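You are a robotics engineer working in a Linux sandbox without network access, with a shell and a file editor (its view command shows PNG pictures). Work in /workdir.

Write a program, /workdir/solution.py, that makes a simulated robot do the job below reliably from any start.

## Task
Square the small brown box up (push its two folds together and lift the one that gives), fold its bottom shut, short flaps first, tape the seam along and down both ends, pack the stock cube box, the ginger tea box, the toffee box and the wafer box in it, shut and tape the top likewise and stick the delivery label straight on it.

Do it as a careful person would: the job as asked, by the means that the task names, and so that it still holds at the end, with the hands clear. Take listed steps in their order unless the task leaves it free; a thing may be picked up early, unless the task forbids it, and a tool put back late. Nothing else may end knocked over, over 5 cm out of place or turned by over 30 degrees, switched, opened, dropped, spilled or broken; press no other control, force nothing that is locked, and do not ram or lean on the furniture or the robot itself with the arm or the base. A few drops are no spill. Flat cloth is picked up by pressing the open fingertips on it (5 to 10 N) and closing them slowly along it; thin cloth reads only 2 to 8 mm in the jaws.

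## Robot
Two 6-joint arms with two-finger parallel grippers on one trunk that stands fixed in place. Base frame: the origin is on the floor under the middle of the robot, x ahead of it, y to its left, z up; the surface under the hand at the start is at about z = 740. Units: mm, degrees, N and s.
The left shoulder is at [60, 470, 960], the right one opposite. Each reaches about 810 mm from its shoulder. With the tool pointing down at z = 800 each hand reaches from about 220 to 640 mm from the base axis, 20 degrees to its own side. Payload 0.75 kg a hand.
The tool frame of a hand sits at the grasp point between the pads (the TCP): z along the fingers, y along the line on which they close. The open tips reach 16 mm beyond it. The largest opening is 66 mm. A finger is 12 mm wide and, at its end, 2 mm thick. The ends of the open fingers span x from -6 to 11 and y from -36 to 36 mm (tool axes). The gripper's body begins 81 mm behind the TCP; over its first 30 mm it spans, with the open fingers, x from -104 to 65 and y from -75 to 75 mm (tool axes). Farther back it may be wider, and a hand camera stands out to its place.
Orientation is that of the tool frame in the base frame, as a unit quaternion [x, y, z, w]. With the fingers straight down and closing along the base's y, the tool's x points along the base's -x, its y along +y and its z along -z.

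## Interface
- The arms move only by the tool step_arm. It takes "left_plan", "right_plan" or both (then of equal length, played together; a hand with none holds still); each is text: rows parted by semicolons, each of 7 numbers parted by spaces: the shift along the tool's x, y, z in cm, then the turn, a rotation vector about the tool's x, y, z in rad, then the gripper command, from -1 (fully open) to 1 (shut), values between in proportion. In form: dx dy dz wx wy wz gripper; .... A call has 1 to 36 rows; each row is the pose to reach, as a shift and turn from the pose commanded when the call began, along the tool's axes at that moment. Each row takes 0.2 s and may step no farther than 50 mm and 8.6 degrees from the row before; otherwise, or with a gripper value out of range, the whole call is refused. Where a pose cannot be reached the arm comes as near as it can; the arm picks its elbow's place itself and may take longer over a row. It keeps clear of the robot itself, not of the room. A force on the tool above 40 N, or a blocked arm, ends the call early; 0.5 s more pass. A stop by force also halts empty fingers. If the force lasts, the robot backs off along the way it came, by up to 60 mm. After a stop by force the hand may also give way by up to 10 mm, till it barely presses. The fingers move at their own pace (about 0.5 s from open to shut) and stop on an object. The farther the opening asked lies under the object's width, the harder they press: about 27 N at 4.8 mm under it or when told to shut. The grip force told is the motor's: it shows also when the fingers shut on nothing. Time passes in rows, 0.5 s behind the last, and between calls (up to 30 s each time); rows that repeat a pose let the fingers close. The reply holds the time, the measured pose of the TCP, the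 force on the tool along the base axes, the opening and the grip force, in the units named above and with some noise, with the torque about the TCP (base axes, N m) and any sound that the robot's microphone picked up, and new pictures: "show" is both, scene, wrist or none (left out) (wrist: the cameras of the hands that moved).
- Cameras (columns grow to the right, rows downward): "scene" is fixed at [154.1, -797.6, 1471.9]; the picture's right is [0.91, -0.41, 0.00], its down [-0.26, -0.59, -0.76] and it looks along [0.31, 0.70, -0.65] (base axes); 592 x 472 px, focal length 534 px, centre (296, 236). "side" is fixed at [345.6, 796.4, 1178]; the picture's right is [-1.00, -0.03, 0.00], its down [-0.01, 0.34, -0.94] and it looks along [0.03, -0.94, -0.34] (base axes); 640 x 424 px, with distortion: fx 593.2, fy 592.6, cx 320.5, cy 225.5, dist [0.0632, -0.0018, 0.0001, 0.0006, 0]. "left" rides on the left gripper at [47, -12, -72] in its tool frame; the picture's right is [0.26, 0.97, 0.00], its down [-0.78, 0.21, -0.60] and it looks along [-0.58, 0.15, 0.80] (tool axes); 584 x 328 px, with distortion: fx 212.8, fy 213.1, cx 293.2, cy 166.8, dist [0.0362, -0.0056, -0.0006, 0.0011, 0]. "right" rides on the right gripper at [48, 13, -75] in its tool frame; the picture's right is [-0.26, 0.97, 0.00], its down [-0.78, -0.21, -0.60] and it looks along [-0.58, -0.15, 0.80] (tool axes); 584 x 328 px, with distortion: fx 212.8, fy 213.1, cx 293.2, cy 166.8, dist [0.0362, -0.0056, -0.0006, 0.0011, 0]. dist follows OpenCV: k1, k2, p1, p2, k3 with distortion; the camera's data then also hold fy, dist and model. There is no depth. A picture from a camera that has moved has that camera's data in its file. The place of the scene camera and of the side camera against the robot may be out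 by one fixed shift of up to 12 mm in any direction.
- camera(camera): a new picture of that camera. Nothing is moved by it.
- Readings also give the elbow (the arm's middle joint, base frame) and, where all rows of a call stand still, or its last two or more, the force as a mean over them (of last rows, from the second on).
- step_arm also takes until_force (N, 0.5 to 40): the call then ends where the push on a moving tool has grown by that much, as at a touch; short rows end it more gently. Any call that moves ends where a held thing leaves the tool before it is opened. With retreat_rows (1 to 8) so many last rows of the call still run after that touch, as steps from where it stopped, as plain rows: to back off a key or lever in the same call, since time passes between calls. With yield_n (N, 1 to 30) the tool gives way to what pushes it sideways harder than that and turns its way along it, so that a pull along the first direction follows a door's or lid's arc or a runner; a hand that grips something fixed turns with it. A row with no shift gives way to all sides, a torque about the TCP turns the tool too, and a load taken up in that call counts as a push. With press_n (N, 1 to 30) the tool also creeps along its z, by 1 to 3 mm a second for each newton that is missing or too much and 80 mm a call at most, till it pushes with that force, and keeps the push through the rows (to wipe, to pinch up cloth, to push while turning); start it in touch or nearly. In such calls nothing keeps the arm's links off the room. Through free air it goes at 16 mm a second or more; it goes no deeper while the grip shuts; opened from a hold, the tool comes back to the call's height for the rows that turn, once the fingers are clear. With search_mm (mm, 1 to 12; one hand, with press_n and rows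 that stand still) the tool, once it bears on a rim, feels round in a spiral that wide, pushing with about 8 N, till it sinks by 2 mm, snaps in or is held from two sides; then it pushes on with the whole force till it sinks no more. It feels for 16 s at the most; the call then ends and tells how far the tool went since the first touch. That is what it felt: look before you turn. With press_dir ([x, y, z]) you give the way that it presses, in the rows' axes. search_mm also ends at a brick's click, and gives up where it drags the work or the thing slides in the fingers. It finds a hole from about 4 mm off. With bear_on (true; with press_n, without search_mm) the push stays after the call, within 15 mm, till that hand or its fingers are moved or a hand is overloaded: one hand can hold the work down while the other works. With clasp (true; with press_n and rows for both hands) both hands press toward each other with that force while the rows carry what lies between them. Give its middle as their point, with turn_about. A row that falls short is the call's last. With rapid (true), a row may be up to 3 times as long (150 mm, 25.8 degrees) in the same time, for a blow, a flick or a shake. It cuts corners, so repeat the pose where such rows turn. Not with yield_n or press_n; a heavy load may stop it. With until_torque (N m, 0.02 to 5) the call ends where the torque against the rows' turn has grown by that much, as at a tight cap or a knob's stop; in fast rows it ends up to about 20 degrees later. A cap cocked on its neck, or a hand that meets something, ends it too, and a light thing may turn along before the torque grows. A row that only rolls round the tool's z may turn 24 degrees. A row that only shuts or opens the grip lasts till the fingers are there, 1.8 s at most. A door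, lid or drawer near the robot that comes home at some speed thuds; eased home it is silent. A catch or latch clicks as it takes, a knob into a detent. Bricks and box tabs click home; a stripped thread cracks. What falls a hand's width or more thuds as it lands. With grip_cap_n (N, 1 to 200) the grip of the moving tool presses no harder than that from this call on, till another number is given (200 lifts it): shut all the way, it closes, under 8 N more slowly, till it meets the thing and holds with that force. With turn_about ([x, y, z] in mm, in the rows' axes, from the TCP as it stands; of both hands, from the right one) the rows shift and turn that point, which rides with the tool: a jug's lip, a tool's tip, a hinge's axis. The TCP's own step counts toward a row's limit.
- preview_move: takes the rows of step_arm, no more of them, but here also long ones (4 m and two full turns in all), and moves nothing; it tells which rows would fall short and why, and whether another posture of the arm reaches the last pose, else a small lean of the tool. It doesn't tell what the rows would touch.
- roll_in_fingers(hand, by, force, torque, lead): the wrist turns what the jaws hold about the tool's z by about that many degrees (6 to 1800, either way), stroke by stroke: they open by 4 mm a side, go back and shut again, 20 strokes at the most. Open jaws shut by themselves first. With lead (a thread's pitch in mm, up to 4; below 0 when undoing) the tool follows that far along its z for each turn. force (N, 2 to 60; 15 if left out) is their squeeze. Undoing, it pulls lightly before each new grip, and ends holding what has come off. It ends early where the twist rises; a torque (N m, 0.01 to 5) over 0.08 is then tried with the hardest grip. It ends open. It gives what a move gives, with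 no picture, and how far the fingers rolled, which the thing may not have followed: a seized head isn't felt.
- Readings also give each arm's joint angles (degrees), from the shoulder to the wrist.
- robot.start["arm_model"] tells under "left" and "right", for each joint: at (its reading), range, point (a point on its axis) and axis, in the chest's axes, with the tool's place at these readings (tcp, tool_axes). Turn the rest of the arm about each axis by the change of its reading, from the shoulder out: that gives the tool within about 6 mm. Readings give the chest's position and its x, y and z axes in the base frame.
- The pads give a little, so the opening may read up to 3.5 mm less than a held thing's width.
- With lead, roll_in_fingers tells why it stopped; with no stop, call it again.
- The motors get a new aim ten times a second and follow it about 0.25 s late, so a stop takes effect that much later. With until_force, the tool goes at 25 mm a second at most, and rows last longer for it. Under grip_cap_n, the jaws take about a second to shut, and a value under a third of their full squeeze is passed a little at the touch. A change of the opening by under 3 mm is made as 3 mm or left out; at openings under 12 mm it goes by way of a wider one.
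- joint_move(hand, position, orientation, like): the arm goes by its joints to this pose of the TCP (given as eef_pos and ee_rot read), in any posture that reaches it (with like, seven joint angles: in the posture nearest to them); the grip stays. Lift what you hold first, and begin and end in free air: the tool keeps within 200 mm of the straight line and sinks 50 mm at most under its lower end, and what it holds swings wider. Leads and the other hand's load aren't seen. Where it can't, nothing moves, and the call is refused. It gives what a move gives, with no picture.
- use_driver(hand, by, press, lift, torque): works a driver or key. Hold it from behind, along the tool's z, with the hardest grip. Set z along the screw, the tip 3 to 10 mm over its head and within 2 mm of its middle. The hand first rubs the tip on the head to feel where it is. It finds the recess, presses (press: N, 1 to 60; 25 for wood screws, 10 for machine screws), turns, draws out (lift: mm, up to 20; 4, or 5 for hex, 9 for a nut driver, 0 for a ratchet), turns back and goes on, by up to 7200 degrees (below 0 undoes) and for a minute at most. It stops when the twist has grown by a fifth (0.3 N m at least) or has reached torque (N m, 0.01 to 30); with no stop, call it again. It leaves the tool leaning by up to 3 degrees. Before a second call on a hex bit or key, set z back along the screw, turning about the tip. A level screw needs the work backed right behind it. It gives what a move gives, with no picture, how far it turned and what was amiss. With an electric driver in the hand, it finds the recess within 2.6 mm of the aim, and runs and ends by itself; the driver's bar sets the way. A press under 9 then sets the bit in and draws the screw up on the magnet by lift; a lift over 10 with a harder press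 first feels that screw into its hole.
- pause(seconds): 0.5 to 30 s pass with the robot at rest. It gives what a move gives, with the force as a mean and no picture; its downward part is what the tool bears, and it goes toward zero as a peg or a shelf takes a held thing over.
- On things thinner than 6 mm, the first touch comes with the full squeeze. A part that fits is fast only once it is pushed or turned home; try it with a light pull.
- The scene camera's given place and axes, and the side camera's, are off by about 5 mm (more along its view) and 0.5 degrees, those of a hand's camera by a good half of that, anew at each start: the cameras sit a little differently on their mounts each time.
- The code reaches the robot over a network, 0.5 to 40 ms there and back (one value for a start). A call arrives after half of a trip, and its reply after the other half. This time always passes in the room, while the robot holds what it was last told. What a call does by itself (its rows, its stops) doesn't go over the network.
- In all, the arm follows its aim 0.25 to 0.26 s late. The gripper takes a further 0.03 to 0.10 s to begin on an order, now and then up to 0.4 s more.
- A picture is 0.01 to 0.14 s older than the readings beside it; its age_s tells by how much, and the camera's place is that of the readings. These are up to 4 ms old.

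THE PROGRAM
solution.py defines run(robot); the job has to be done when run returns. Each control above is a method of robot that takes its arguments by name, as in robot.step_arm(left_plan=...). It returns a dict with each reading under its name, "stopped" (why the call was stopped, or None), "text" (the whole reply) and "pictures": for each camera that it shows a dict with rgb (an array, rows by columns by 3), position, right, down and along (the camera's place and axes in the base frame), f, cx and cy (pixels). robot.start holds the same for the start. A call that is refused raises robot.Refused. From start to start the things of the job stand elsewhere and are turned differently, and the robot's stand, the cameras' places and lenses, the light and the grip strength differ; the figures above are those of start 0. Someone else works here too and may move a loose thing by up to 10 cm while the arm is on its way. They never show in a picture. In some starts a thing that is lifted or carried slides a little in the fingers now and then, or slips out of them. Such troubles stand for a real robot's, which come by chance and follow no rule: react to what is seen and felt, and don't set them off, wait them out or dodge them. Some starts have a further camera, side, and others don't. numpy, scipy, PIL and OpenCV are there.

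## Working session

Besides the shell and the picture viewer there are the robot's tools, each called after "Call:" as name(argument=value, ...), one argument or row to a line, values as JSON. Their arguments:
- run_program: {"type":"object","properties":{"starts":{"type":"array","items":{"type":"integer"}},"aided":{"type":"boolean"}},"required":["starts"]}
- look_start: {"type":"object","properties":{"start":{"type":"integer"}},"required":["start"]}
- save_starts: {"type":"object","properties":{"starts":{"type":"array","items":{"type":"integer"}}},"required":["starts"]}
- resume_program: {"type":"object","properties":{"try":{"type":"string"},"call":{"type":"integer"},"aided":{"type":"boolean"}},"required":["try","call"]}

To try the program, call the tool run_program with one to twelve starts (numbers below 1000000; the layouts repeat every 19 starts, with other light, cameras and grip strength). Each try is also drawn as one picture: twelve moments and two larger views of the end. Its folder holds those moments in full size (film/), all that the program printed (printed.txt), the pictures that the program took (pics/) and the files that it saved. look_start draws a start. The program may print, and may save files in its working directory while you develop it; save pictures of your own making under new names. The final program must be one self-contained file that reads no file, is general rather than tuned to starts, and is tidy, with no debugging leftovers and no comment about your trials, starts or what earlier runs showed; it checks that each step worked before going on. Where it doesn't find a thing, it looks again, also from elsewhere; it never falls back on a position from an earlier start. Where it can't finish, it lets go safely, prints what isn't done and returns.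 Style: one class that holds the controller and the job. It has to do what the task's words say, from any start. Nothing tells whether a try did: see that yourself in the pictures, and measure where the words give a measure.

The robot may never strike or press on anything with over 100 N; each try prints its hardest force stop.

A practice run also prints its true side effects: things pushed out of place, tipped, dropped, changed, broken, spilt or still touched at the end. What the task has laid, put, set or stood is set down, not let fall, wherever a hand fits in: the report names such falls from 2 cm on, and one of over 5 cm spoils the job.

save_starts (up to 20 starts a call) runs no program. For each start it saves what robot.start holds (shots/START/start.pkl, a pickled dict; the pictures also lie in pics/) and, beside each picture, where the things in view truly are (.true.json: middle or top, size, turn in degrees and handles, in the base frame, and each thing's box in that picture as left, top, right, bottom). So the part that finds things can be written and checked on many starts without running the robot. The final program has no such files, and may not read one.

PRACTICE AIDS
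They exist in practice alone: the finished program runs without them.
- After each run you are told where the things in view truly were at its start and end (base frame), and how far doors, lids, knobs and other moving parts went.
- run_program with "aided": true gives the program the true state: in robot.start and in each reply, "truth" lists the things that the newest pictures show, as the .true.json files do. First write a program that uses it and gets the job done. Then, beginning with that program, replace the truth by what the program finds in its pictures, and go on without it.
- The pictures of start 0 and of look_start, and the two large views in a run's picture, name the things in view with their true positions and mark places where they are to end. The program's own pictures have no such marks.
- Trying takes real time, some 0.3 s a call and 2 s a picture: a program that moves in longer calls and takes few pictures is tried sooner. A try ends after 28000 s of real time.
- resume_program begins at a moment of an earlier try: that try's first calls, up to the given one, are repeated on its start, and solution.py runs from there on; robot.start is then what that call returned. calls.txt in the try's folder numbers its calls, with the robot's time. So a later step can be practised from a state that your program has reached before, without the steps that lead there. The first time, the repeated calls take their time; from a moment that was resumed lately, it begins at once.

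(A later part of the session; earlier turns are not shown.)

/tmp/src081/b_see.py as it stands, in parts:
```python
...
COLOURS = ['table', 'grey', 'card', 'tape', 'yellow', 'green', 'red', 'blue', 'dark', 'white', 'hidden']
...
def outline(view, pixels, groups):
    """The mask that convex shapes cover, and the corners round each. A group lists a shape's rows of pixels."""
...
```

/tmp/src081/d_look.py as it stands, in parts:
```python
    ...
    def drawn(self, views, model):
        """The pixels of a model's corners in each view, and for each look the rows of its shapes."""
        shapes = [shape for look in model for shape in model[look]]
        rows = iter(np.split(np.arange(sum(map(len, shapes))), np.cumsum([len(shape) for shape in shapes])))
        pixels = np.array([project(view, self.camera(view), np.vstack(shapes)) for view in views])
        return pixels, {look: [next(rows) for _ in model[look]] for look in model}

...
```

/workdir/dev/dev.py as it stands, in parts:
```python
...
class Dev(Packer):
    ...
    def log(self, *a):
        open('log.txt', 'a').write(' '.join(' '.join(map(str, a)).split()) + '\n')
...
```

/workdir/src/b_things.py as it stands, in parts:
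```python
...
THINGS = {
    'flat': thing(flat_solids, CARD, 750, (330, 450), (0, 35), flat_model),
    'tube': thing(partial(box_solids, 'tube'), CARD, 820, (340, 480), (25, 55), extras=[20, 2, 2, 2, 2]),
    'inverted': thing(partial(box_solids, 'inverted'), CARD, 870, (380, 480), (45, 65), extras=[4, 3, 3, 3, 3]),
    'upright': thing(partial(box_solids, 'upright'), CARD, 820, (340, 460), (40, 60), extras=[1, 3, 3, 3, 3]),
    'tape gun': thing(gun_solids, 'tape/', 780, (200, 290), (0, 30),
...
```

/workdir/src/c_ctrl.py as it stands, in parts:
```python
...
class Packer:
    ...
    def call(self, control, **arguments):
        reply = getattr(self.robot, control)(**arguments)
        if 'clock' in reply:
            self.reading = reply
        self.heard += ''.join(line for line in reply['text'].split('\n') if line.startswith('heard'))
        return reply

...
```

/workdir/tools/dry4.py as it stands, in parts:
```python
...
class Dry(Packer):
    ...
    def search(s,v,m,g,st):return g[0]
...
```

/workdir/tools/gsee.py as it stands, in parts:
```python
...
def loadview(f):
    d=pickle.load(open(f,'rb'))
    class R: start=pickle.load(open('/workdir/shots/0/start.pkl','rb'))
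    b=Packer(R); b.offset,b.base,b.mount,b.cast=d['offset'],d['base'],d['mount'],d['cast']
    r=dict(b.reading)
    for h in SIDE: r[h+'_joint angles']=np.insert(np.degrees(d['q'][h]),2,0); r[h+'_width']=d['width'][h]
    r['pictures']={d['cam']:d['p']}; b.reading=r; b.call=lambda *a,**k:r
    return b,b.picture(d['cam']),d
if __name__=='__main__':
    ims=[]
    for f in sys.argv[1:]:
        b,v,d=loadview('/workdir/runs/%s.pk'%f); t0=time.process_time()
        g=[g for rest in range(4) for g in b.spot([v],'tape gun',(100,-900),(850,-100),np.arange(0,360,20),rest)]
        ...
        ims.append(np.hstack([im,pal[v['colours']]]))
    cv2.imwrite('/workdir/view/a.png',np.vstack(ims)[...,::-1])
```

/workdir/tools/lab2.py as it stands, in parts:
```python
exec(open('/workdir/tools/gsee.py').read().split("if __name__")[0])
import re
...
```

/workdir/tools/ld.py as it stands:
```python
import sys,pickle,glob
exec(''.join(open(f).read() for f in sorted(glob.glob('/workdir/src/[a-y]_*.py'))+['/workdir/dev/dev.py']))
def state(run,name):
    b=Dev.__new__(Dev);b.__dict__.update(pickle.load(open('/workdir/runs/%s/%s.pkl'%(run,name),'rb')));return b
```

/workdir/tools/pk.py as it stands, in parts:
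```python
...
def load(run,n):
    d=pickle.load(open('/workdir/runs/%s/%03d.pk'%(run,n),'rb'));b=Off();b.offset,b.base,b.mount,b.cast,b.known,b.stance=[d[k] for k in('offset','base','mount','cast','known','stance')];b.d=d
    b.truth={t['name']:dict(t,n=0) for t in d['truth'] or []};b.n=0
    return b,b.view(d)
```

```bash
cd /workdir && cat > tools/cls.py <<'EOF'
# cls.py run/call[:name[:x,x,..]] ...: picture and its colour classes, with a model
exec(open('/workdir/tools/gsee.py').read().split("if __name__")[0])
PAL=np.zeros((20,3),np.uint8)
for n,c in dict(red=(255,0,0),tape=(160,90,0),card=(220,180,120),grey=(128,128,128),dark=(30,30,30),table=(90,110,160),white=(255,255,255),hidden=(80,0,80),yellow=(255,255,0),green=(0,200,0),blue=(0,0,255)).items(): PAL[COLOURS.index(n)]=c
def show(b,v,name=None,x=None):
    im=np.clip(np.exp(v['logs'])-12,0,255).astype(np.uint8); c=PAL[v['colours']].copy()
    if name:
        px,gr=b.drawn([v],THINGS[name]['model'](x))
        for look in gr:
            m=outline(v,px[0],gr[look])[0]; cv2.polylines(c,cv2.findContours(m,cv2.RETR_LIST,cv2.CHAIN_APPROX_NONE)[0],True,(255,0,0),1)
    return np.hstack([im,c])
if __name__=='__main__':
    ims=[]
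    for a in sys.argv[1:]:
        f,*r=a.split(':'); b,v,d=loadview('/workdir/runs/%s.pk'%f)
        ims.append(show(b,v,*([r[0],np.array(eval(r[1]),float) if len(r)>1 else d['known'][r[0]]] if r else []))); print(f,{h:np.round(c*100) for h,c in d['cast'].items()})
    cv2.imwrite('/workdir/view/a.png',np.vstack(ims)[...,::-1])
EOF
X=396,-252,-3.3,0,1.5,-25,0.4,-25; python3 tools/cls.py 084_start84/232:upright:$X 084_start84/237:upright:$X; python3 - <<'EOF'
import pickle
for n in (227,232):
    d=pickle.load(open('/workdir/runs/084_start84/%d.pk'%n,'rb'))
    print([(t['name'][16:],t.get('now'),t['centre']) for t in d['truth'] if 'brown' in t['name']])
EOF
grep -n -A16 "^def spreading" src/b_ways.py; grep -n -A16 "^def raising" src/b_ways.py; grep "^2[23][0-9] " runs/084_start84/log.txt | sed -n 6,10p | cut -c1-250
```

```text
084_start84/232 {'left': array([ 4., -2.], dtype=float32), 'right': array([ 3., -1.], dtype=float32)}
084_start84/237 {'left': array([ 4., -2.], dtype=float32), 'right': array([ 3., -1.], dtype=float32)}
190:def spreading(hand, B, along):
191-    """An open hand hooks over a long flap and bends it outward."""
192-    inward = -SIDE[hand] * EY
193-    return [B @ tip(apply(hinge(2 - SIDE[hand], a), [0, 0, 77]) + along * EX + 14 * lean(inward, 68) + 6 * lean(inward, 158) + z * UP,
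194-                    axes(lean(inward, 50), x=-UP))
195-            for a, z in ((0, 40), (0, 4), (-3, -6), (-20, -6), (-40, -4), (-58, -3), (-35, 5), (-20, 50))]
196-
197-
198-def raising(hand, B, along, start):
199-    """An open hand pushes a long flap that leans outward by start nearly upright: farther, it would bar the short ones."""
200-    R = axes(lean(-SIDE[hand] * EY, 70 - abs(along) / 2), x=-UP)
201-    return [B @ tip(apply(hinge(2 - SIDE[hand], a), [-away, 0, 55]) + along * EX, R)
202-            for a, away in ((start - 5, 30), (start, 4), (-8, 4), (9, 4), (-12, 35))]
203-
204-
205-def packing(B, half, column, row, tilt):
206-    """The pose of one of the goods as it touches the box's floor, tipped on its inner edge."""
198:def raising(hand, B, along, start):
199-    """An open hand pushes a long flap that leans outward by start nearly upright: farther, it would bar the short ones."""
200-    R = axes(lean(-SIDE[hand] * EY, 70 - abs(along) / 2), x=-UP)
201-    return [B @ tip(apply(hinge(2 - SIDE[hand], a), [-away, 0, 55]) + along * EX, R)
202-            for a, away in ((start - 5, 30), (start, 4), (-8, 4), (9, 4), (-12, 35))]
203-
204-
205-def packing(B, half, column, row, tilt):
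206-    """The pose of one of the goods as it touches the box's floor, tipped on its inner edge."""
207-    edge = pose([52.5 * column, row * (68 - 2 * half[1]), -45], rot(EX, row * tilt))
208-    return B @ edge @ pose([0, row * half[1], half[2]])
209-
210-
211-def label_grip(turn, side):
212-    """The pinch on the label's free end, in the label's frame."""
213-    return tip([-43, 0, 0], rot(UP, turn) @ axes(lean(EX, 72), y=side * UP))
214-
226 pack/see/go_to_any/travel:1029 t=634 | R [228 -334 1066] e[-2 0 0] F[0 0 -1] w66.0 | ftf 4
228 pack/bend_long_flaps/together/reach/travel:1042 t=642 | L [392 -143 976] e[-0 -0 3] F[-6 6 -1] w66.0 |
229 pack/bend_long_flaps/together/reach/travel:1042 t=646 | R [392 -288 973] e[1 -1 -0] F[-3 -0 1] w66.0 |
230 pack/bend_long_flaps/move:1720 t=653 | L [391 -116 981] e[-1 1 3] F[-6 6 -1] w66.0 | R [391 -314 978] e[-1 -0 -1] F[-1 -0 -4] w66.0 | | small [398 -179 793] y-4 t90
231 pack/bend_long_flaps/see/go_to_any/travel:1029 t=656 | R [261 -389 1103] e[-0 2 1] F[2 1 2] w66.0 |Traceback (most recent call last):
  File "<stdin>", line 4, in <module>
KeyError: 'centre'
```

View /workdir/view/a.png

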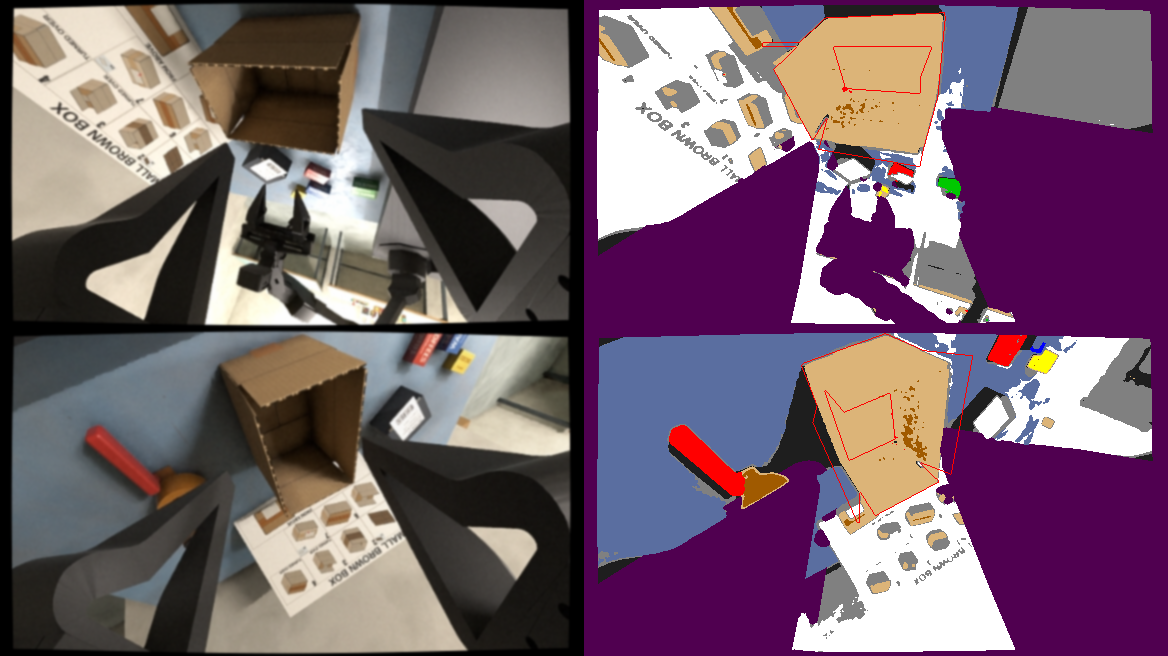

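```bash
cd /workdir && grep -n "TROUBLE\|MARK" runs/084_start78/log.txt | cut -c1-170 | tail -24; a=$(grep "^MARK 10" runs/084_start78/log.txt | awk '{print $4}'); ./lg 084_start78 $a $((a+40)) | cut -c1-230
```

```text
125:TROUBLE 118 square the box RuntimeError('the left hand cannot get at its work') ['square:1602', 'lay_out:1596', 'make_room:1587', '<genexpr>:1587', 'shift_goods:1457'
126:MARK T119 call 119 t=265
195:TROUBLE 180 square the box RuntimeError('a move was stopped in row 12 (left hand): the force on the tool passed its limit at 40 N (the readings are from after the sto
196:MARK T181 call 181 t=388
255:MARK 2 call 234 t=496
267:MARK 3 call 244 t=527
367:MARK 4 call 332 t=806
395:MARK 5 call 357 t=889
440:MARK 6 call 398 t=983
463:MARK 7 call 419 t=1032
502:MARK 8 call 455 t=1108
540:MARK 9 call 490 t=1184
667:MARK 10 call 602 t=1529
697:TROUBLE 628 stick the label on RuntimeError('the box is not to be seen') ['label:2099', 'lay_label:2081', 'see:2251', 'see:1241']
698:MARK T629 call 629 t=1604
710:TROUBLE 639 stick the label on RuntimeError('the box is not to be seen') ['label:2099', 'lay_label:2081', 'see:2251', 'see:1241']
712:MARK T640 call 640 t=1630
723:TROUBLE 650 stick the label on RuntimeError('the box is not to be seen') ['label:2099', 'lay_label:2081', 'see:2251', 'see:1241']
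724:MARK T651 call 651 t=1650
729:TROUBLE 655 stick the label on RuntimeError('the box is not to be seen') ['label:2099', 'lay_label:2081', 'see:2251', 'see:1241']
731:MARK T656 call 656 t=1657
740:TROUBLE 664 stick the label on RuntimeError('the box is not to be seen') ['label:2099', 'lay_label:2081', 'see:2251', 'see:1241']
741:MARK T665 call 665 t=1670
744:MARK 11 call 667 t=1673
fit 604 see/fit:1237 [585.6 104.9 7.5] hits [65] of [65] doubt 0.3
SAW feeder [586 105 7] error [1 6 0]
608 peel/settle:2066 L [482 97 821] e[-1 -1 -1] F[0 -1 1] w26.0
609 label/peel:2067 L [527 105 818] e[-1 1 -2] F[-4 4 2] w26.0
610 peel/jaws:2068 L [527 104 816] e[-1 1 -4] F[-5 3 2] w4.3 g28
611 label/peel:2069 L [418 90 940] e[-1 0 -1] F[0 2 -2] deliv [474 82 913] y-87 t32 label [592 100 777] y-86 t0
fit 613 see/fit:1237 [ 360.6 -114.2 -30.2 -0.3 89.6 91.3 89.7 91.4] hits [126] of [131] doubt 0.4
SAW upright [361 -114 -30 0 90 91 90 91] error [7 3 1]
614 reach/travel:1042 L [307 -80 1029] e[0 2 1] F[-2 3 0] deliv [320 -139 1003] y22 t137
615 reach/travel:1042 L [328 -89 950] e[-1 0 2] F[-2 4 0] deliv [362 -126 912] y-125 t43
fit 616 lay_label/unmoved:2087 [ 360. -113.1 -30.3 -0.4 89.5 91.6 89.7 90.5] hits [111] of [122] doubt 0.4
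617 label/lay_label:2088 L [318 -82 873] e[1 -1 8] F[-2 8 6] deliv [359 -125 858] y-126 t2
618 go_to_any/travel:1029 R [347 -155 1001] e[-1 0 1] F[-3 -2 -1] deliv [358 -125 857] y-126 t0
fit 619 see/fit:1237 [ 360.8 -120.3 -34.6 20.8] hits [49] of [58] doubt 0.4
SAW label [361 -120 -35 21] error [3 5 1]
620 label/lay_label:2092 L [328 -87 937] e[-1 1 -11] F[1 0 -5] small [391 -44 821] y-31 t91 stock [338 -52 777] y-31 t16 ginge [423 -100 810] y148 t16 toffe [300 -124 779] y148 t16 wafer [383 -174 809] y146 t16 deliv [355 -121 906
fit 622 see/fit:1237 [361.9 -93.4 -22.4 -0.5 89.6 91.3 89.7 91.4] hits [37] of [120] doubt 1.0
fit 624 see/fit:1237 [361.8 -92.1 -22.5 -0.4 89.6 91.2 89.4 91.4] hits [43 39] of [121 148] doubt 0.7
fit 626 see/fit:1237 [361.5 -87.2 -20.2 -0.5 89.6 91.3 82.2 91.4] hits [36 43] of [141 137] doubt 0.7
fit 628 see/fit:1237 [363.3 -90.3 -21.8 -0.6 89.6 90.9 89.6 90.6] hits [32 59] of [128 145] doubt 0.5
TROUBLE 628 stick the label on RuntimeError('the box is not to be seen') ['label:2099', 'lay_label:2081', 'see:2251', 'see:1241']
MARK T629 call 629
630 go_to_any/travel:1029 L [300 450 1089] e[0 0 -1] F[3 -2 -1] small [426 437 987] y-100 t110 stock [377 472 899] y-100 t41 ginge [366 411 947] y79 t44 toffe [326 468 883] y80 t41 wafer [313 393 939] y78 t45 deliv [314 429 1048] 
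631 go_to_any/travel:1029 R [301 -450 1089] e[1 0 -1] F[2 0 -2] small [425 443 986] y-98 t110 stock [376 482 900] y-98 t38 ginge [366 418 944] y81 t41 toffe [324 477 884] y82 t38 wafer [314 399 936] y80 t42 deliv [313 429 1048] y-
632 go_to_any/travel:1029 R [277 -296 1080] e[1 0 -1] F[-2 -3 -2] deliv [313 430 1048] y180 t90
633 camera stock [375 484 900] y-97 t38 toffe [324 479 884] y83 t38
fit 633 see/fit:1237 [ 80.6 -94.2 19.8 -0.3 89.6 91.3 89.7 91.4] hits [0] of [0] doubt 40.0
634 go_to_any/travel:1029 R [101 -255 1025] e[0 1 0] F[-1 3 2] small [424 442 984] y-98 t109 stock [373 481 899] y-97 t38 ginge [364 418 943] y81 t41 toffe [322 476 883] y83 t38 wafer [312 399 935] y80 t42
fit 635 see/fit:1237 [650.6 455.8 -60.2 -0.3 89.6 91.3 89.7 91.4] hits [0 0] of [0 0] doubt 40.0
636 go_to_any/travel:1029 R [407 179 1023] e[0 -1 5] F[-5 -7 -1] toffe [320 477 883] y83 t38
fit 637 see/fit:1237 [ 360.6 -114.2 -30.2 -0.3 89.6 91.3 89.7 91.4] hits [0 0] of [0 0] doubt 40.0
638 go_to_any/travel:1029 R [132 -56 1090] e[0 1 -1] F[-1 7 2] small [423 442 982] y-97 t108 stock [370 482 897] y-97 t37 ginge [362 418 942] y82 t40 wafer [310 399 935] y81 t41
fit 639 see/fit:1237 [ 826.3 -357.2 -30.6 -0.3 89.6 91.3 89.7 91.4] hits [0 8] of [0 19] doubt 14.8
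TROUBLE 639 stick the label on RuntimeError('the box is not to be seen') ['label:2099', 'lay_label:2081', 'see:2251', 'see:1241']
640 camera deliv [313 429 1047] y-180 t89
MARK T640 call 640
641 go_to_any/travel:1029 L [299 450 1089] e[-1 0 -1] F[4 0 -1] toffe [318 477 883] y83 t37 deliv [313 430 1047] y180 t89
642 go_to_any/travel:1029 R [300 -449 1091] e[0 1 1] F[3 1 0] small [422 442 980] y-97 t107
```

```bash
cd /workdir && sed -n 205,240p src/b_ways.py; cat tools/lab.py | head -30; for r in runs/079_* runs/081_* runs/084_*; do echo -n "$r: "; grep -h "label lies" $r/printed.txt | cut -c10-45 | tr '\n' ' '; grep -c "SAW label" $r/log.txt | tr '\n' ' '; grep "SAW label" $r/log.txt | sed 's/.*error//' | tr '\n' ' '; echo; done
```

```text
def packing(B, half, column, row, tilt):
    """The pose of one of the goods as it touches the box's floor, tipped on its inner edge."""
    edge = pose([52.5 * column, row * (68 - 2 * half[1]), -45], rot(EX, row * tilt))
    return B @ edge @ pose([0, row * half[1], half[2]])


def label_grip(turn, side):
    """The pinch on the label's free end, in the label's frame."""
    return tip([-43, 0, 0], rot(UP, turn) @ axes(lean(EX, 72), y=side * UP))


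def peeling(L, grip):
    return [L @ shifted(grip, d) for d in ([-45, 0, 2], [0, 0, 0], [-15, 0, 12], [-50, 0, 30], [-110, 0, 70], [-110, 0, 120])]


def laying(L, grip):
    """The drooping label is drawn backward onto its place; then the open fingers rise and leave it."""
    def at(x, z, pitch):
        return L @ pose([x, 0, z]) @ about([-43, 0, 0], EY, pitch) @ grip
    return [at(16, 95, 12), at(10, 45, 16), at(0, 9, 24), at(0, 13, 24), back(at(0, 13, 24), 22),
            shifted(back(at(0, 13, 24), 100), 100 * EY)]


def dabbing(L, spots, side):
    return [L @ tip([x, 0, z], axes(lean(-EX, 15), y=side * EY)) for x in spots for z in (28, -6, 28)][:-1]
exec(open('/workdir/tools/gsee.py').read().split("if __name__")[0])
ims=[]
for f in sys.argv[1:]:
    b,v,d=loadview('/workdir/runs/%s.pk'%f)
    x,sure=b.fit([v],'label',[d['known']['label']]);m=THINGS['label']['model']
    im=np.clip(np.exp(v['logs'])-12,0,255).astype(np.uint8); px,gr=b.drawn([v],m(x));c=px[0].mean(0).astype(int)
    e=np.dstack([(evidence(v,'white/')*100+120).astype(np.uint8)]*3)
    for a in (im,e):cv2.polylines(a,[cv2.convexHull(px[0].astype(np.int32))],True,(0,255,0),1)
    ims.append(np.vstack([cv2.resize(cv2.getRectSubPix(a,(150,150),tuple(map(float,c))),None,fx=1.6,fy=1.6) for a in (im,e)]))
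cv2.imwrite('/workdir/view/a.png',np.hstack(ims)[...,::-1])
runs/079_start21:  lies 5 mm and 0 degrees off its pla 2  [0 6 -0]  [5 4 0] 
runs/079_start25:  lies 4 mm and 0 degrees off its pla 3  [13 4 1]  [10 5 -1]  [13 -0 0] 
runs/079_start28:  lies 4 mm and 0 degrees off its pla 2  [2 8 -0]  [6 5 0] 
runs/079_start38:  lies 9 mm and 4 degrees off its pla 2  [1 -8 -0]  [-2 -4 -0] 
runs/079_start42:  lies 3 mm and 4 degrees off its pla 2  [6 4 1]  [7 3 0] 
runs/079_start46: 0 
runs/079_start49: 0 
runs/079_start50:  lies 3 mm and 1 degrees off its pla 3  [-3 8 -0]  [-3 10 -1]  [-1 7 1] 
runs/079_start52:  lies 7 mm and 0 degrees off its pla 2  [-2 6 -0]  [-2 2 1] 
runs/079_start53:  lies 3 mm and 2 degrees off its pla 3  [3 8 -1]  [3 9 -0]  [5 8 0] 
runs/079_start54:  lies 5 mm and 2 degrees off its pla 2  [-10 1 -0]  [-9 -1 -1] 
runs/079_start56: 0 
runs/081_start58:  lies 12 mm and 3 degrees off its pl 3  [7 -7 0]  [4 -3 1]  [2 -2 0] 
runs/081_start59:  lies 3 mm and 1 degrees off its pla 2  [2 5 -0]  [4 3 0] 
runs/081_start60: 0 
runs/081_start62:  lies 0 mm and 1 degrees off its pla 3  [-5 5 -1]  [-4 4 -1]  [-1 3 1] 
runs/081_start64:  lies 13 mm and 2 degrees off its pl 3  [7 2 0]  [1 6 -1]  [0 7 0] 
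runs/081_start65:  lies 2 mm and 2 degrees off its pla 3  [-4 5 -0]  [-1 6 0]  [-0 3 1] 
runs/081_start67:  lies 4 mm and 3 degrees off its pla 3  [-3 5 -2]  [-1 4 0]  [-2 3 0] 
runs/081_start68: 0 
runs/081_start70:  lies 4 mm and 1 degrees off its pla 3  [-2 5 -0]  [-3 4 -0]  [-2 4 1] 
runs/081_start73:  lies 1 mm and 1 degrees off its pla 3  [-12 -1 -2]  [-11 -1 -2]  [-8 -4 -1] 
runs/081_start74:  lies 4 mm and 1 degrees off its pla 3  [-3 -3 -1]  [-4 -4 -0]  [-3 -3 -0] 
runs/081_start75:  lies 1 mm and 0 degrees off its pla 2  [3 2 -1]  [6 2 -0] 
runs/084_start76:  lies 7 mm and 0 degrees off its pla 2  [-6 -3 1]  [-2 -4 -1] 
runs/084_start78: 1  [3 5 1] 
runs/084_start80:  lies 3 mm and 2 degrees off its pla 3  [7 4 2]  [8 5 0]  [9 4 1] 
runs/084_start82:  lies 3 mm and 1 degrees off its pla 3  [11 0 1]  [12 0 0]  [13 -1 1] 
runs/084_start84: 0 
runs/084_start85: 0 
runs/084_start87:  lies 1 mm and 2 degrees off its pla 3  [1 -3 -0]  [2 -4 0]  [4 -6 0] 
runs/084_start88:  lies 4 mm and 3 degrees off its pla 2  [-0 8 3]  [3 7 1] 
runs/084_start89:  lies 3 mm and 0 degrees off its pla 3  [-8 4 0]  [-9 1 1]  [-3 4 1] 
runs/084_start90:  lies 3 mm and 0 degrees off its pla 2  [0 5 1]  [3 2 1] 
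runs/084_start91:  lies 2 mm and 2 degrees off its pla 3  [-3 8 3]  [1 6 3]  [-0 6 1] 
runs/084_start92: 0 
```

```bash
cd /workdir && python3 - <<'EOF'
import glob,re,pickle,numpy as np
for r in sorted(glob.glob('runs/079_*')+glob.glob('runs/081_*')+glob.glob('runs/084_*')):
    L=open(r+'/log.txt').read().split('\n'); out=[]
    for i,l in enumerate(L):
        if l.startswith('SAW label'):
            n=int(L[i-1].split()[1]); d=pickle.load(open(r+'/%03d.pk'%n,'rb')); T={t['name']:t for t in d['truth']}
            a=T.get('delivery label'); b=[t for k,t in T.items() if 'brown' in k and 'top flap' in k and ('front' in k or 'back' in k)]
            if a and b: out.append('z%.0f t%.1f yaw%+.1f'%(a['centre'][2],a['tilt'],(a['yaw']-T['small brown box']['yaw']+45)%90-45) if 'small brown box' in T else '?')
    lay=[re.search(r'L \[.*?\] e\[.*?\] F\[.*?\]',l).group(0) for l in L if 'lay_label/move' in l][:1]
    print(r[5:],lay,out)
EOF
```

```text
079_start21 ['L [302 -82 871] e[1 -0 5] F[-2 7 3]'] ['z857 t1.0 yaw+0.0', 'z845 t0.0 yaw+0.0']
079_start25 ['L [322 -74 868] e[1 0 5] F[-1 2 3]'] ['z861 t10.0 yaw-7.0', 'z862 t13.0 yaw-1.0', 'z845 t0.0 yaw+0.0']
079_start28 ['L [334 -78 871] e[2 -0 5] F[-3 9 8]'] ['z857 t0.0 yaw+1.0', 'z845 t0.0 yaw+1.0']
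079_start38 ['L [323 -82 869] e[1 0 3] F[-2 6 6]'] ['z857 t1.0 yaw-4.0', 'z845 t0.0 yaw-4.0']
079_start42 ['L [305 -83 870] e[3 -0 5] F[-1 5 6]'] ['z857 t1.0 yaw-3.0', 'z845 t0.0 yaw-3.0']
079_start46 [] []
079_start49 [] []
079_start50 ['L [307 -85 871] e[-0 -2 6] F[-2 5 3]'] ['z858 t1.0 yaw-4.0', 'z859 t3.0 yaw+1.0', 'z845 t0.0 yaw+0.0']
079_start52 ['L [326 -66 872] e[1 -1 6] F[-2 6 3]'] ['z857 t0.0 yaw-1.0', 'z845 t0.0 yaw-1.0']
079_start53 ['L [332 -77 868] e[2 0 5] F[-3 6 6]'] ['z860 t9.0 yaw-6.0', 'z861 t12.0 yaw+1.0', 'z845 t0.0 yaw+2.0']
079_start54 ['L [347 -90 872] e[3 -1 7] F[-2 8 5]'] ['z857 t1.0 yaw-2.0', 'z845 t0.0 yaw-1.0']
079_start56 [] []
081_start58 ['L [302 -85 871] e[1 -1 5] F[-4 7 8]'] ['z858 t0.0 yaw-4.0', 'z858 t2.0 yaw-1.0', 'z845 t0.0 yaw-3.0']
081_start59 ['L [315 -77 872] e[1 -1 6] F[-3 7 5]'] ['z857 t0.0 yaw-1.0', 'z845 t0.0 yaw-1.0']
081_start60 [] []
081_start62 ['L [309 -91 871] e[-0 -0 5] F[-2 4 1]'] ['z858 t1.0 yaw-2.0', 'z858 t3.0 yaw-1.0', 'z845 t0.0 yaw-1.0']
081_start64 ['L [317 -94 872] e[2 -1 7] F[-2 8 7]'] ['z857 t1.0 yaw-3.0', 'z858 t2.0 yaw-1.0', 'z845 t0.0 yaw-2.0']
081_start65 ['L [255 -205 869] e[0 1 6] F[-0 -1 1]'] ['z861 t11.0 yaw-6.0', 'z861 t13.0 yaw+1.0', 'z845 t0.0 yaw+3.0']
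081_start67 ['L [318 -85 870] e[3 -2 6] F[-2 6 6]'] ['z861 t10.0 yaw-6.0', 'z861 t13.0 yaw+1.0', 'z845 t0.0 yaw+3.0']
081_start68 [] []
081_start70 ['L [298 -97 870] e[0 -1 5] F[-1 4 1]'] ['z859 t3.0 yaw-1.0', 'z859 t3.0 yaw+0.0', 'z845 t0.0 yaw-1.0']
081_start73 ['L [348 -83 872] e[4 -1 7] F[-4 7 7]'] ['z860 t6.0 yaw-5.0', 'z861 t10.0 yaw+2.0', 'z845 t0.0 yaw+2.0']
081_start74 ['L [311 -91 872] e[2 -2 6] F[-1 6 7]'] ['z857 t1.0 yaw-4.0', 'z858 t3.0 yaw-2.0', 'z845 t0.0 yaw-1.0']
081_start75 ['L [322 -87 871] e[2 -2 5] F[-3 8 6]'] ['z857 t2.0 yaw+1.0', 'z845 t0.0 yaw+1.0']
084_start76 ['L [319 -82 869] e[2 0 4] F[-3 8 10]'] ['z857 t0.0 yaw+0.0', 'z845 t0.0 yaw+0.0']
084_start78 ['L [318 -82 873] e[1 -1 8] F[-2 8 6]'] ['z857 t0.0 yaw-5.0']
084_start80 ['L [324 -76 870] e[2 1 6] F[-2 3 3]'] ['z860 t8.0 yaw-5.0', 'z860 t9.0 yaw-2.0', 'z845 t0.0 yaw-2.0']
084_start82 ['L [311 -86 868] e[3 -2 5] F[-3 6 7]'] ['z861 t10.0 yaw-6.0', 'z861 t13.0 yaw-2.0', 'z845 t0.0 yaw+0.0']
084_start84 [] []
084_start85 [] []
084_start87 ['L [321 -83 871] e[0 -1 6] F[-2 5 3]'] ['z858 t2.0 yaw-3.0', 'z858 t2.0 yaw-2.0', 'z845 t0.0 yaw-2.0']
084_start88 ['L [313 -83 871] e[1 -2 6] F[-2 8 7]'] ['z858 t1.0 yaw-3.0', 'z845 t0.0 yaw-3.0']
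084_start89 ['L [299 -98 869] e[2 -0 4] F[-2 5 1]'] ['z858 t2.0 yaw-1.0', 'z859 t3.0 yaw+2.0', 'z845 t0.0 yaw+1.0']
084_start90 ['L [327 -84 871] e[0 -0 5] F[-0 3 2]'] ['z857 t2.0 yaw+0.0', 'z845 t0.0 yaw+0.0']
084_start91 ['L [286 -188 868] e[2 2 5] F[-2 5 3]'] ['z860 t10.0 yaw-6.0', 'z861 t12.0 yaw-2.0', 'z845 t0.0 yaw-1.0']
084_start92 [] []
```

```bash
cd /workdir && cat src/f_carry.py; grep -n "TROUBLE\|MARK [0-9]" runs/084_start85/log.txt | cut -c1-220 | tail -14
```

```text
    # -------------------------------------------------------------- carrying things

    def take(self, hand, name, script, options, width, opening, force):
        """Closes a hand on a thing, the best way that a script gives, and gives the option for that way.

        A way goes down to the grip in three poses; the fourth is where the thing would be put back.
        """
        def plan():
            option, _ = self.best(options, lambda *o: self.rate(hand, script(*o), (name, 'table'), opening)[0])
            self.reach(hand, script(*option), (name, 'table'))
            return option, script(*option)
        for _ in range(5):
            self.opening[hand], before = opening, self.known[name]
            plan()
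            if np.linalg.norm(self.see(hand, name, here=True)[:2] - before[:2]) > 15:
                continue
            self.opening[hand] = opening
            option, way = plan()
            self.move({hand: way[1]}, mm=16)
            self.settle(hand)
            if self.unmoved(hand, name):
                self.move({hand: way[2]}, mm=8)
                if -5 < self.jaws(hand, 0, rows=6, grip_cap_n=force) - width < 9:
                    self.holding[hand] = (name, way, opening, width)
                    del self.solids[name]
                    return option
                self.jaws(hand, opening, grip_cap_n=200)
            self.move({hand: way[1::-1]}, mm=16)
        raise RuntimeError('the fingers missed the %s' % name)

    def put(self, hand, way, opening, into=None):
        """Sets what a hand holds down at the end of a way, and goes back along it."""
        self.reach(hand, way, ('table',))
        if into and not self.unmoved(hand, into):
            raise RuntimeError('the box has been moved')
        self.move({hand: way[1:-1]}, mm=14)
        self.settle(hand)
        self.move({hand: way[-1]}, mm=6)
        self.unload(hand)
        self.jaws(hand, opening, rows=3)
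        self.move({hand: way[1::-1] if into else descent(way[-1])[0]}, mm=14, grip_cap_n=200)

    def lost(self, hand):
        return hand in self.holding and self.reading[hand + '_width'] < self.holding[hand][3] - 7

    def unload(self, hand):
        self.load[hand], self.held[hand] = np.zeros(4), np.zeros((0, 4))
        return self.holding.pop(hand)[0]

    def put_back(self, hand):
        name, way, opening, _ = self.holding[hand]
        self.put(hand, way[:2:-1], opening)
        self.note(name, self.known[name])

    def draw(self, hand, name, script, options, *grasp):
        """Draws a thing over the table, to a place that comes first in each of a script's options."""
        place, *_ = self.take(hand, name, script, options, *grasp)
        _, way, *grasp = self.holding[hand]
        self.known[name], self.holding[hand] = place, (name, way[:3] + way[-1:], *grasp)
        self.move({hand: way[3:]}, mm=7, deg=3)
        self.put_back(hand)
        self.see(hand, name, here=True)

    def drag(self, name, point, pull, turns, force):
        """Draws a thing over the table by bearing on it with the shut right hand."""
        way, _ = self.choose('right', partial(dragging, point, pull), [(0, turn) for turn in turns], (name, 'table'), 0)
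        self.opening['right'] = 0
        self.reach('right', way, (name, 'table'))
        self.move({'right': way[1]}, mm=12)
        self.move({'right': [shifted(way[2], -(force and self.bear('right', force)) * UP), way[3]]}, mm=6)

    def grip_for(self, hand, name, solid, grips):
        """The best of some grips on one of the goods, and its merit."""
        return self.best(grips, lambda *grip: self.rate(hand, goods_picking(solid, *grip), (name, 'table'), OPEN)[0])

    def lift_goods(self, hand, name, grips):
        """Picks up one of the goods, and gives the tool's pose in its frame."""
        def script(*grip):
            return goods_picking(self.solids[name][0], *grip)
        half = self.solids[name][0][1]
        pitch, _, side = self.take(hand, name, script, grips, 2 * half[1] - 1, OPEN, 6)
        grip = shifted(goods_grip(half, pitch, 0, side), (self.at(hand) - self.aim(hand))[2, 3] * UP)
        self.load[hand] = GOODS_LOAD
        self.held[hand] = np.array([[*apply(inv(grip), [x, 0, 0]), half[2]] for x in (-24, 0, 24)])
        self.move({hand: self.holding[hand][1][4:]}, mm=14)
        return grip

    def handy(self, name, x):
        """The merit of the right hand's grip for packing one of the goods that lies at x."""
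        return self.grip_for('right', name, goods_solids(name, x)[0], PACKING_GRIPS)[1]

    def free_spots(self, name):
        spots = [np.r_[x, y, turn, self.known[name][3]] for y in np.arange(-40, self.table[1] - 50, 40)
                 for x in np.arange(max(self.table[0] + 38, 265), 510, 45) for turn in range(-165, 180, 45)]
        return [x for x in spots if gap(goods_solids(name, x)[0], self.obstacles((name,))) > 25]

    def draw_goods(self, name, free=lambda x: True):
        """If one of the goods can only be gripped askew, too weakly to lift it, this draws it nearer, best to a free spot."""
        def script(x, *grip):
            return goods_picking(self.solids[name][0], *grip)[:3] + goods_picking(goods_solids(name, x)[0], *grip)[2:3]

        def liftable(x):
            return max(self.grip_for(hand, name, goods_solids(name, x)[0], LEVEL_GRIPS)[1] for hand in SIDE)

        def merits(x):
            for share in (1, .5):
                yield 3 * gap(goods_solids(name, start + share * (x - start))[0], self.obstacles((name,))) - 45 * share
            yield self.rate(hand, script(x, *grips[hand][0]), (name, 'table'), OPEN)[0] + 15
            yield liftable(x) - 12 * (not free(x))
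        start, (solid,) = self.known[name], self.solids[name]
        if liftable(start) < 0:
            grips = {hand: self.grip_for(hand, name, solid, SHIFTING_GRIPS) for hand in SIDE}
            hand = max(SIDE, key=lambda h: grips[h][1])
            places = [start + [*shift, 0] for shift in itertools.product(range(-120, 41, 40), range(-40, 81, 40), range(-75, 76, 25))]
            (place,), _ = self.best([(math.dist(x[:2], (430, 60)) / 20 + abs(x[2] - start[2]) / 15, x) for x in places],
                                    lambda x: least(merits(x)))
            self.draw(hand, name, script, [(cost, place, *grip) for cost, *grip in SHIFTING_GRIPS], 2 * solid[1][1], OPEN, 6)

    def shift_goods(self, name, spots):
        """Sets one of the goods on one of some spots, best where the right hand can take it, and tells whether it could."""
        def spot_for(hand, grip):
            def merit(x):
                way = descent(goods_solids(name, x)[0][0] @ grip)
                found = self.rate(hand, way, (name, 'table'), OPEN, load=GOODS_LOAD)[0]
                return found if found < WORST else found + np.clip(self.handy(name, x) - 20, -12, 0)
            return self.best([(abs(x[1]) / 100, x) for x in spots], merit)
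        self.draw_goods(name)
        solid, = self.solids[name]
        grips = {hand: self.grip_for(hand, name, solid, SHIFTING_GRIPS) for hand in SIDE}
        merits = {hand: merit - abs(roll) / 1.5 + 4 * SIDE[hand] for hand, ((pitch, roll, side), merit) in grips.items()
                  if merit > WORST and spot_for(hand, goods_grip(solid[1], pitch, 0, side))[1] > -12}
        if not merits:
            return False
        hand = max(merits, key=merits.get)
        grip = self.lift_goods(hand, name, SHIFTING_GRIPS)
        (spot,), _ = spot_for(hand, grip)
        self.put(hand, descent(goods_solids(name, spot)[0][0] @ grip), OPEN)
        self.note(name, spot)
        return True

    def choose_both(self, script, options, openings, ignore=()):
        """The ways that a script gives the two hands for the best of its options, and their merit."""
        option, merit = self.best(options, lambda *o: least(self.rate(hand, script(hand, *o), ('box', *ignore), opening)[0]
                                                            for hand, opening in zip(SIDE, openings)))
        return {hand: script(hand, *option) for hand in SIDE}, merit

    def together(self, ways, openings, ignore=('box',)):
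        """Takes both hands to the beginnings of their ways."""
        for hand, opening in zip(SIDE, openings):
            self.opening[hand] = opening
            self.reach(hand, ways[hand], ignore)
            self.busy.add(hand)
        self.busy.clear()

    def both(self, ways, first, last, mm):
        self.move({hand: ways[hand][first:last + 1] for hand in SIDE}, mm=mm, deg=6)
371:TROUBLE 340 find what has fallen RuntimeError('the toffee box is not to be seen') ['find_fallen:1777', 'see:2251', 'see:1241']
386:TROUBLE 353 pack 3 of the goods RuntimeError('the toffee box is not to be seen') ['pack:1744', 'next_goods:1731', 'shift_goods:1457', 'lift_goods:1403', 'take:1337', 'see:2251', 'see:1241']
395:TROUBLE 362 find what has fallen RuntimeError('the toffee box is not to be seen') ['find_fallen:1777', 'see:2251', 'see:1241']
402:TROUBLE 369 find what has fallen RuntimeError('the toffee box is not to be seen') ['find_fallen:1777', 'see:2251', 'see:1241']
417:TROUBLE 382 pack 3 of the goods RuntimeError('the toffee box is not to be seen') ['pack:1744', 'next_goods:1731', 'shift_goods:1457', 'lift_goods:1403', 'take:1337', 'see:2251', 'see:1241']
426:TROUBLE 391 find what has fallen RuntimeError('the toffee box is not to be seen') ['find_fallen:1777', 'see:2251', 'see:1241']
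433:TROUBLE 398 find what has fallen RuntimeError('the toffee box is not to be seen') ['find_fallen:1777', 'see:2251', 'see:1241']
448:TROUBLE 411 pack 3 of the goods RuntimeError('the toffee box is not to be seen') ['pack:1744', 'next_goods:1731', 'shift_goods:1457', 'lift_goods:1403', 'take:1337', 'see:2251', 'see:1241']
457:TROUBLE 420 find what has fallen RuntimeError('the toffee box is not to be seen') ['find_fallen:1777', 'see:2251', 'see:1241']
464:TROUBLE 427 find what has fallen RuntimeError('the toffee box is not to be seen') ['find_fallen:1777', 'see:2251', 'see:1241']
477:TROUBLE 438 pack 3 of the goods RuntimeError('the toffee box is not to be seen') ['pack:1744', 'next_goods:1731', 'shift_goods:1457', 'lift_goods:1403', 'take:1337', 'see:2251', 'see:1241']
486:TROUBLE 447 find what has fallen RuntimeError('the toffee box is not to be seen') ['find_fallen:1777', 'see:2251', 'see:1241']
493:TROUBLE 454 find what has fallen RuntimeError('the toffee box is not to be seen') ['find_fallen:1777', 'see:2251', 'see:1241']
495:MARK 8 call 455 t=1082
```

```bash
cd /workdir && grep "TROUBLE" runs/084_start85/log.txt | head -3 | cut -c1-260; a=$(grep "^MARK 7" runs/084_start85/log.txt | awk '{print $4}'); ./lg 084_start85 $a $((a+24)) XXX | cut -c1-200; cat tools/drops.py; grep -n -B1 -A22 "^def goods_grip" src/b_ways.py; grep -n "GRIPS =" -A1 src/*.py
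```

```text
TROUBLE 266 pack 2 of the goods RuntimeError('a move was stopped in row 5 (right hand): the held thing left the tool; the commanded pose is now the measured one') ['pack:1745', 'lift_goods:1407', 'move:1002', 'play:952']
TROUBLE 323 pack 3 of the goods RuntimeError('a move was stopped in row 8 (right hand): the held thing left the tool; the commanded pose is now the measured one') ['pack:1752', 'put:1355', 'reach:1042', 'travel:1020', 'play:952']
TROUBLE 333 find what has fallen RuntimeError('the toffee box is not to be seen') ['find_fallen:1777', 'see:2251', 'see:1241']
294 go_to_any/travel:1029 R [256 -376 1063] e[1 -1 1] F[3 2 2]
fit 295 see/fit:1237 [ 379.6 -228. -2. -0.7 -0.6 -14.8 0.7 -25. ] hits [102] of [150] doubt 0.4
SAW upright [380 -228 -2 -1 -1 -15 1 -25] error [7 9 1]
296 reach/travel:1042 L [445 174 880] e[0 -2 0] F[-4 3 0]
fit 297 see/fit:1237 [443.5 177.7 96.9 0. ] hits [61] of [61] doubt 0.4
SAW toffee box [443 178 97 0] error [1 8 1]
298 reach/travel:1042 L [443 173 880] e[-1 -2 0] F[6 -4 -1]
299 lift_goods/take:1341 L [443 173 815] e[-1 -2 3] F[1 -1 1]
300 take/settle:1342 L [443 173 812] e[-1 -2 0] F[1 -1 2]
fit 301 take/unmoved:1343 [443.7 177. 96.9 0. ] hits [86] of [86] doubt 0.2
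302 lift_goods/take:1344 L [443 173 770] e[-1 -2 0] F[1 -2 2]
303 take/jaws:1345 L [443 174 768] e[-1 -1 -2] F[-1 0 3] w48.0 g6 toffe [440 170 756] y97 t0
304 shift_goods/lift_goods:1407 L [443 174 879] e[0 -1 -1] F[-1 1 -4] w47.6 toffe [441 171 865] y97 t0
305 reach/travel:1042 L [295 1 879] e[0 1 1] F[-2 6 -2] w47.6 toffe [290 -3 863] y-166 t1
306 shift_goods/put:1358 L [295 0 810] e[-1 0 0] F[0 -1 1] w47.6 toffe [289 -5 794] y-166 t1
307 put/settle:1359 L [294 1 809] e[-1 0 -1] F[1 -2 1] w47.6 toffe [289 -4 792] y-165 t1
308 shift_goods/put:1360 L [295 0 773] e[-1 0 4] F[0 1 4] w48.0 toffe [289 -5 756] y-165 t0
309 put/jaws:1362 L [294 2 768] e[-1 1 -1] F[-2 5 1] g0
310 shift_goods/put:1363 L [295 0 879] e[0 -1 0] F[0 1 -2]
311 go_to_any/travel:1029 L [299 450 1090] e[-1 0 0] F[2 -1 3]
312 reach/travel:1042 R [270 -7 882] e[0 -1 3] F[-1 -5 0]
fit 313 see/fit:1237 [ 289.3 -0.6 -164.6 0. ] hits [62] of [62] doubt 0.3
SAW toffee box [289 -1 -165 0] error [0 4 0]
314 reach/travel:1042 R [266 -8 878] e[-1 -1 -1] F[3 6 -1]
315 lift_goods/take:1341 R [273 -4 816] e[1 2 5] F[1 1 1]
316 take/settle:1342 R [273 -8 810] e[2 -2 -1] F[0 2 1]
fit 317 take/unmoved:1343 [ 289.4 -1.9 -164.4 0. ] hits [87] of [87] doubt 0.2
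import re,glob,sys
for d in sorted(glob.glob('/workdir/runs/%s*/log.txt'%sys.argv[1])):
    o=[];t0=0;prev=''
    for l in open(d):
        m=re.match(r'(\d+) (\S+) t=(\d+)',l)
        if m:
            t=int(m[3]);prev=l
            if re.search(r'take/jaws',m[2]) and float((re.search(r' g(\d+)',l) or [0,9])[1])>2: o.append('G' if 'gun' in m[2] else 'g');t0=t
            elif re.search(r'(stand_up|tow|peel)/jaws',m[2]) and float((re.search(r' g(\d+)',l) or [0,9])[1])>2: o.append(m[2].split('/')[-2][0]);t0=t
        if 'held thing left' in l and l.startswith('>'): o.append('[%s +%ds z%s w%s]'%(l.split()[1],t-t0,re.search(r'\[\S+ \S+ (\d+)\]',prev)[1],re.search(r' w(\d+)',prev)[1]))
    if o:print(d.split('/')[-2].replace('start',''),''.join(o),end='; ')
7-
8:def goods_grip(half, pitch, roll, side):
9-    """A grip across one of the goods, in its frame. If it is rolled, the lower fingertip nudges it first."""
10-    R = rot(EX, roll) @ axes(lean(side * EX, pitch), x=side * EX)
11-    return tip([-side * np.clip(pitch, -9, 9), 8 * sin(roll), max(half[2] - 18, 33 * abs(sin(roll)) + 2 - half[2])], R)
12-
13-
14-def goods_picking(solid, *grip):
15-    T = solid[0] @ goods_grip(solid[1], *grip)
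16-    above = shifted(back(T, 80), 30 * UP)
17-    return [above, back(T, 42), T, T, shifted(T, 25 * UP), above]
18-
19-
20-def gun_grip(slant):
21-    return tip([slant / 2 - 42.5, -18, -18], axes(lean(EX, slant), y=-EY))
22-
23-
24-def gun_drawing(x, place, along, slant, turn):
25-    grip = shifted(gun_grip(slant), -along * EX) @ pose(R=rot(UP, turn))
26-    return [*descent(gun_pose(x) @ grip), gun_pose(place) @ grip]
27-
28-
29-def gun_hanging(x, place, along, slant, turn, around):
30-    """Held lightly by the end of its handle, the gun swings down in the jaws. So it is turned, and laid down nose first."""
src/c_ctrl.py:3:PACKING_GRIPS = [(pitch / 4 - 2, pitch, 0, side) for pitch in (8, 15) for side in (1, -1)]
src/c_ctrl.py:4:SHIFTING_GRIPS = [(abs(pitch) / 8 + abs(roll) / 1.5, pitch, roll, side) for pitch in (0, 12, -12, 24, -24, 36)
src/c_ctrl.py-5-                  for roll in (0, 9, -9, 17, -17, 23, -23, 28, -28) for side in (1, -1)]
src/c_ctrl.py:6:LEVEL_GRIPS = [grip for grip in SHIFTING_GRIPS if abs(grip[2]) < 12]
src/c_ctrl.py-7-
```

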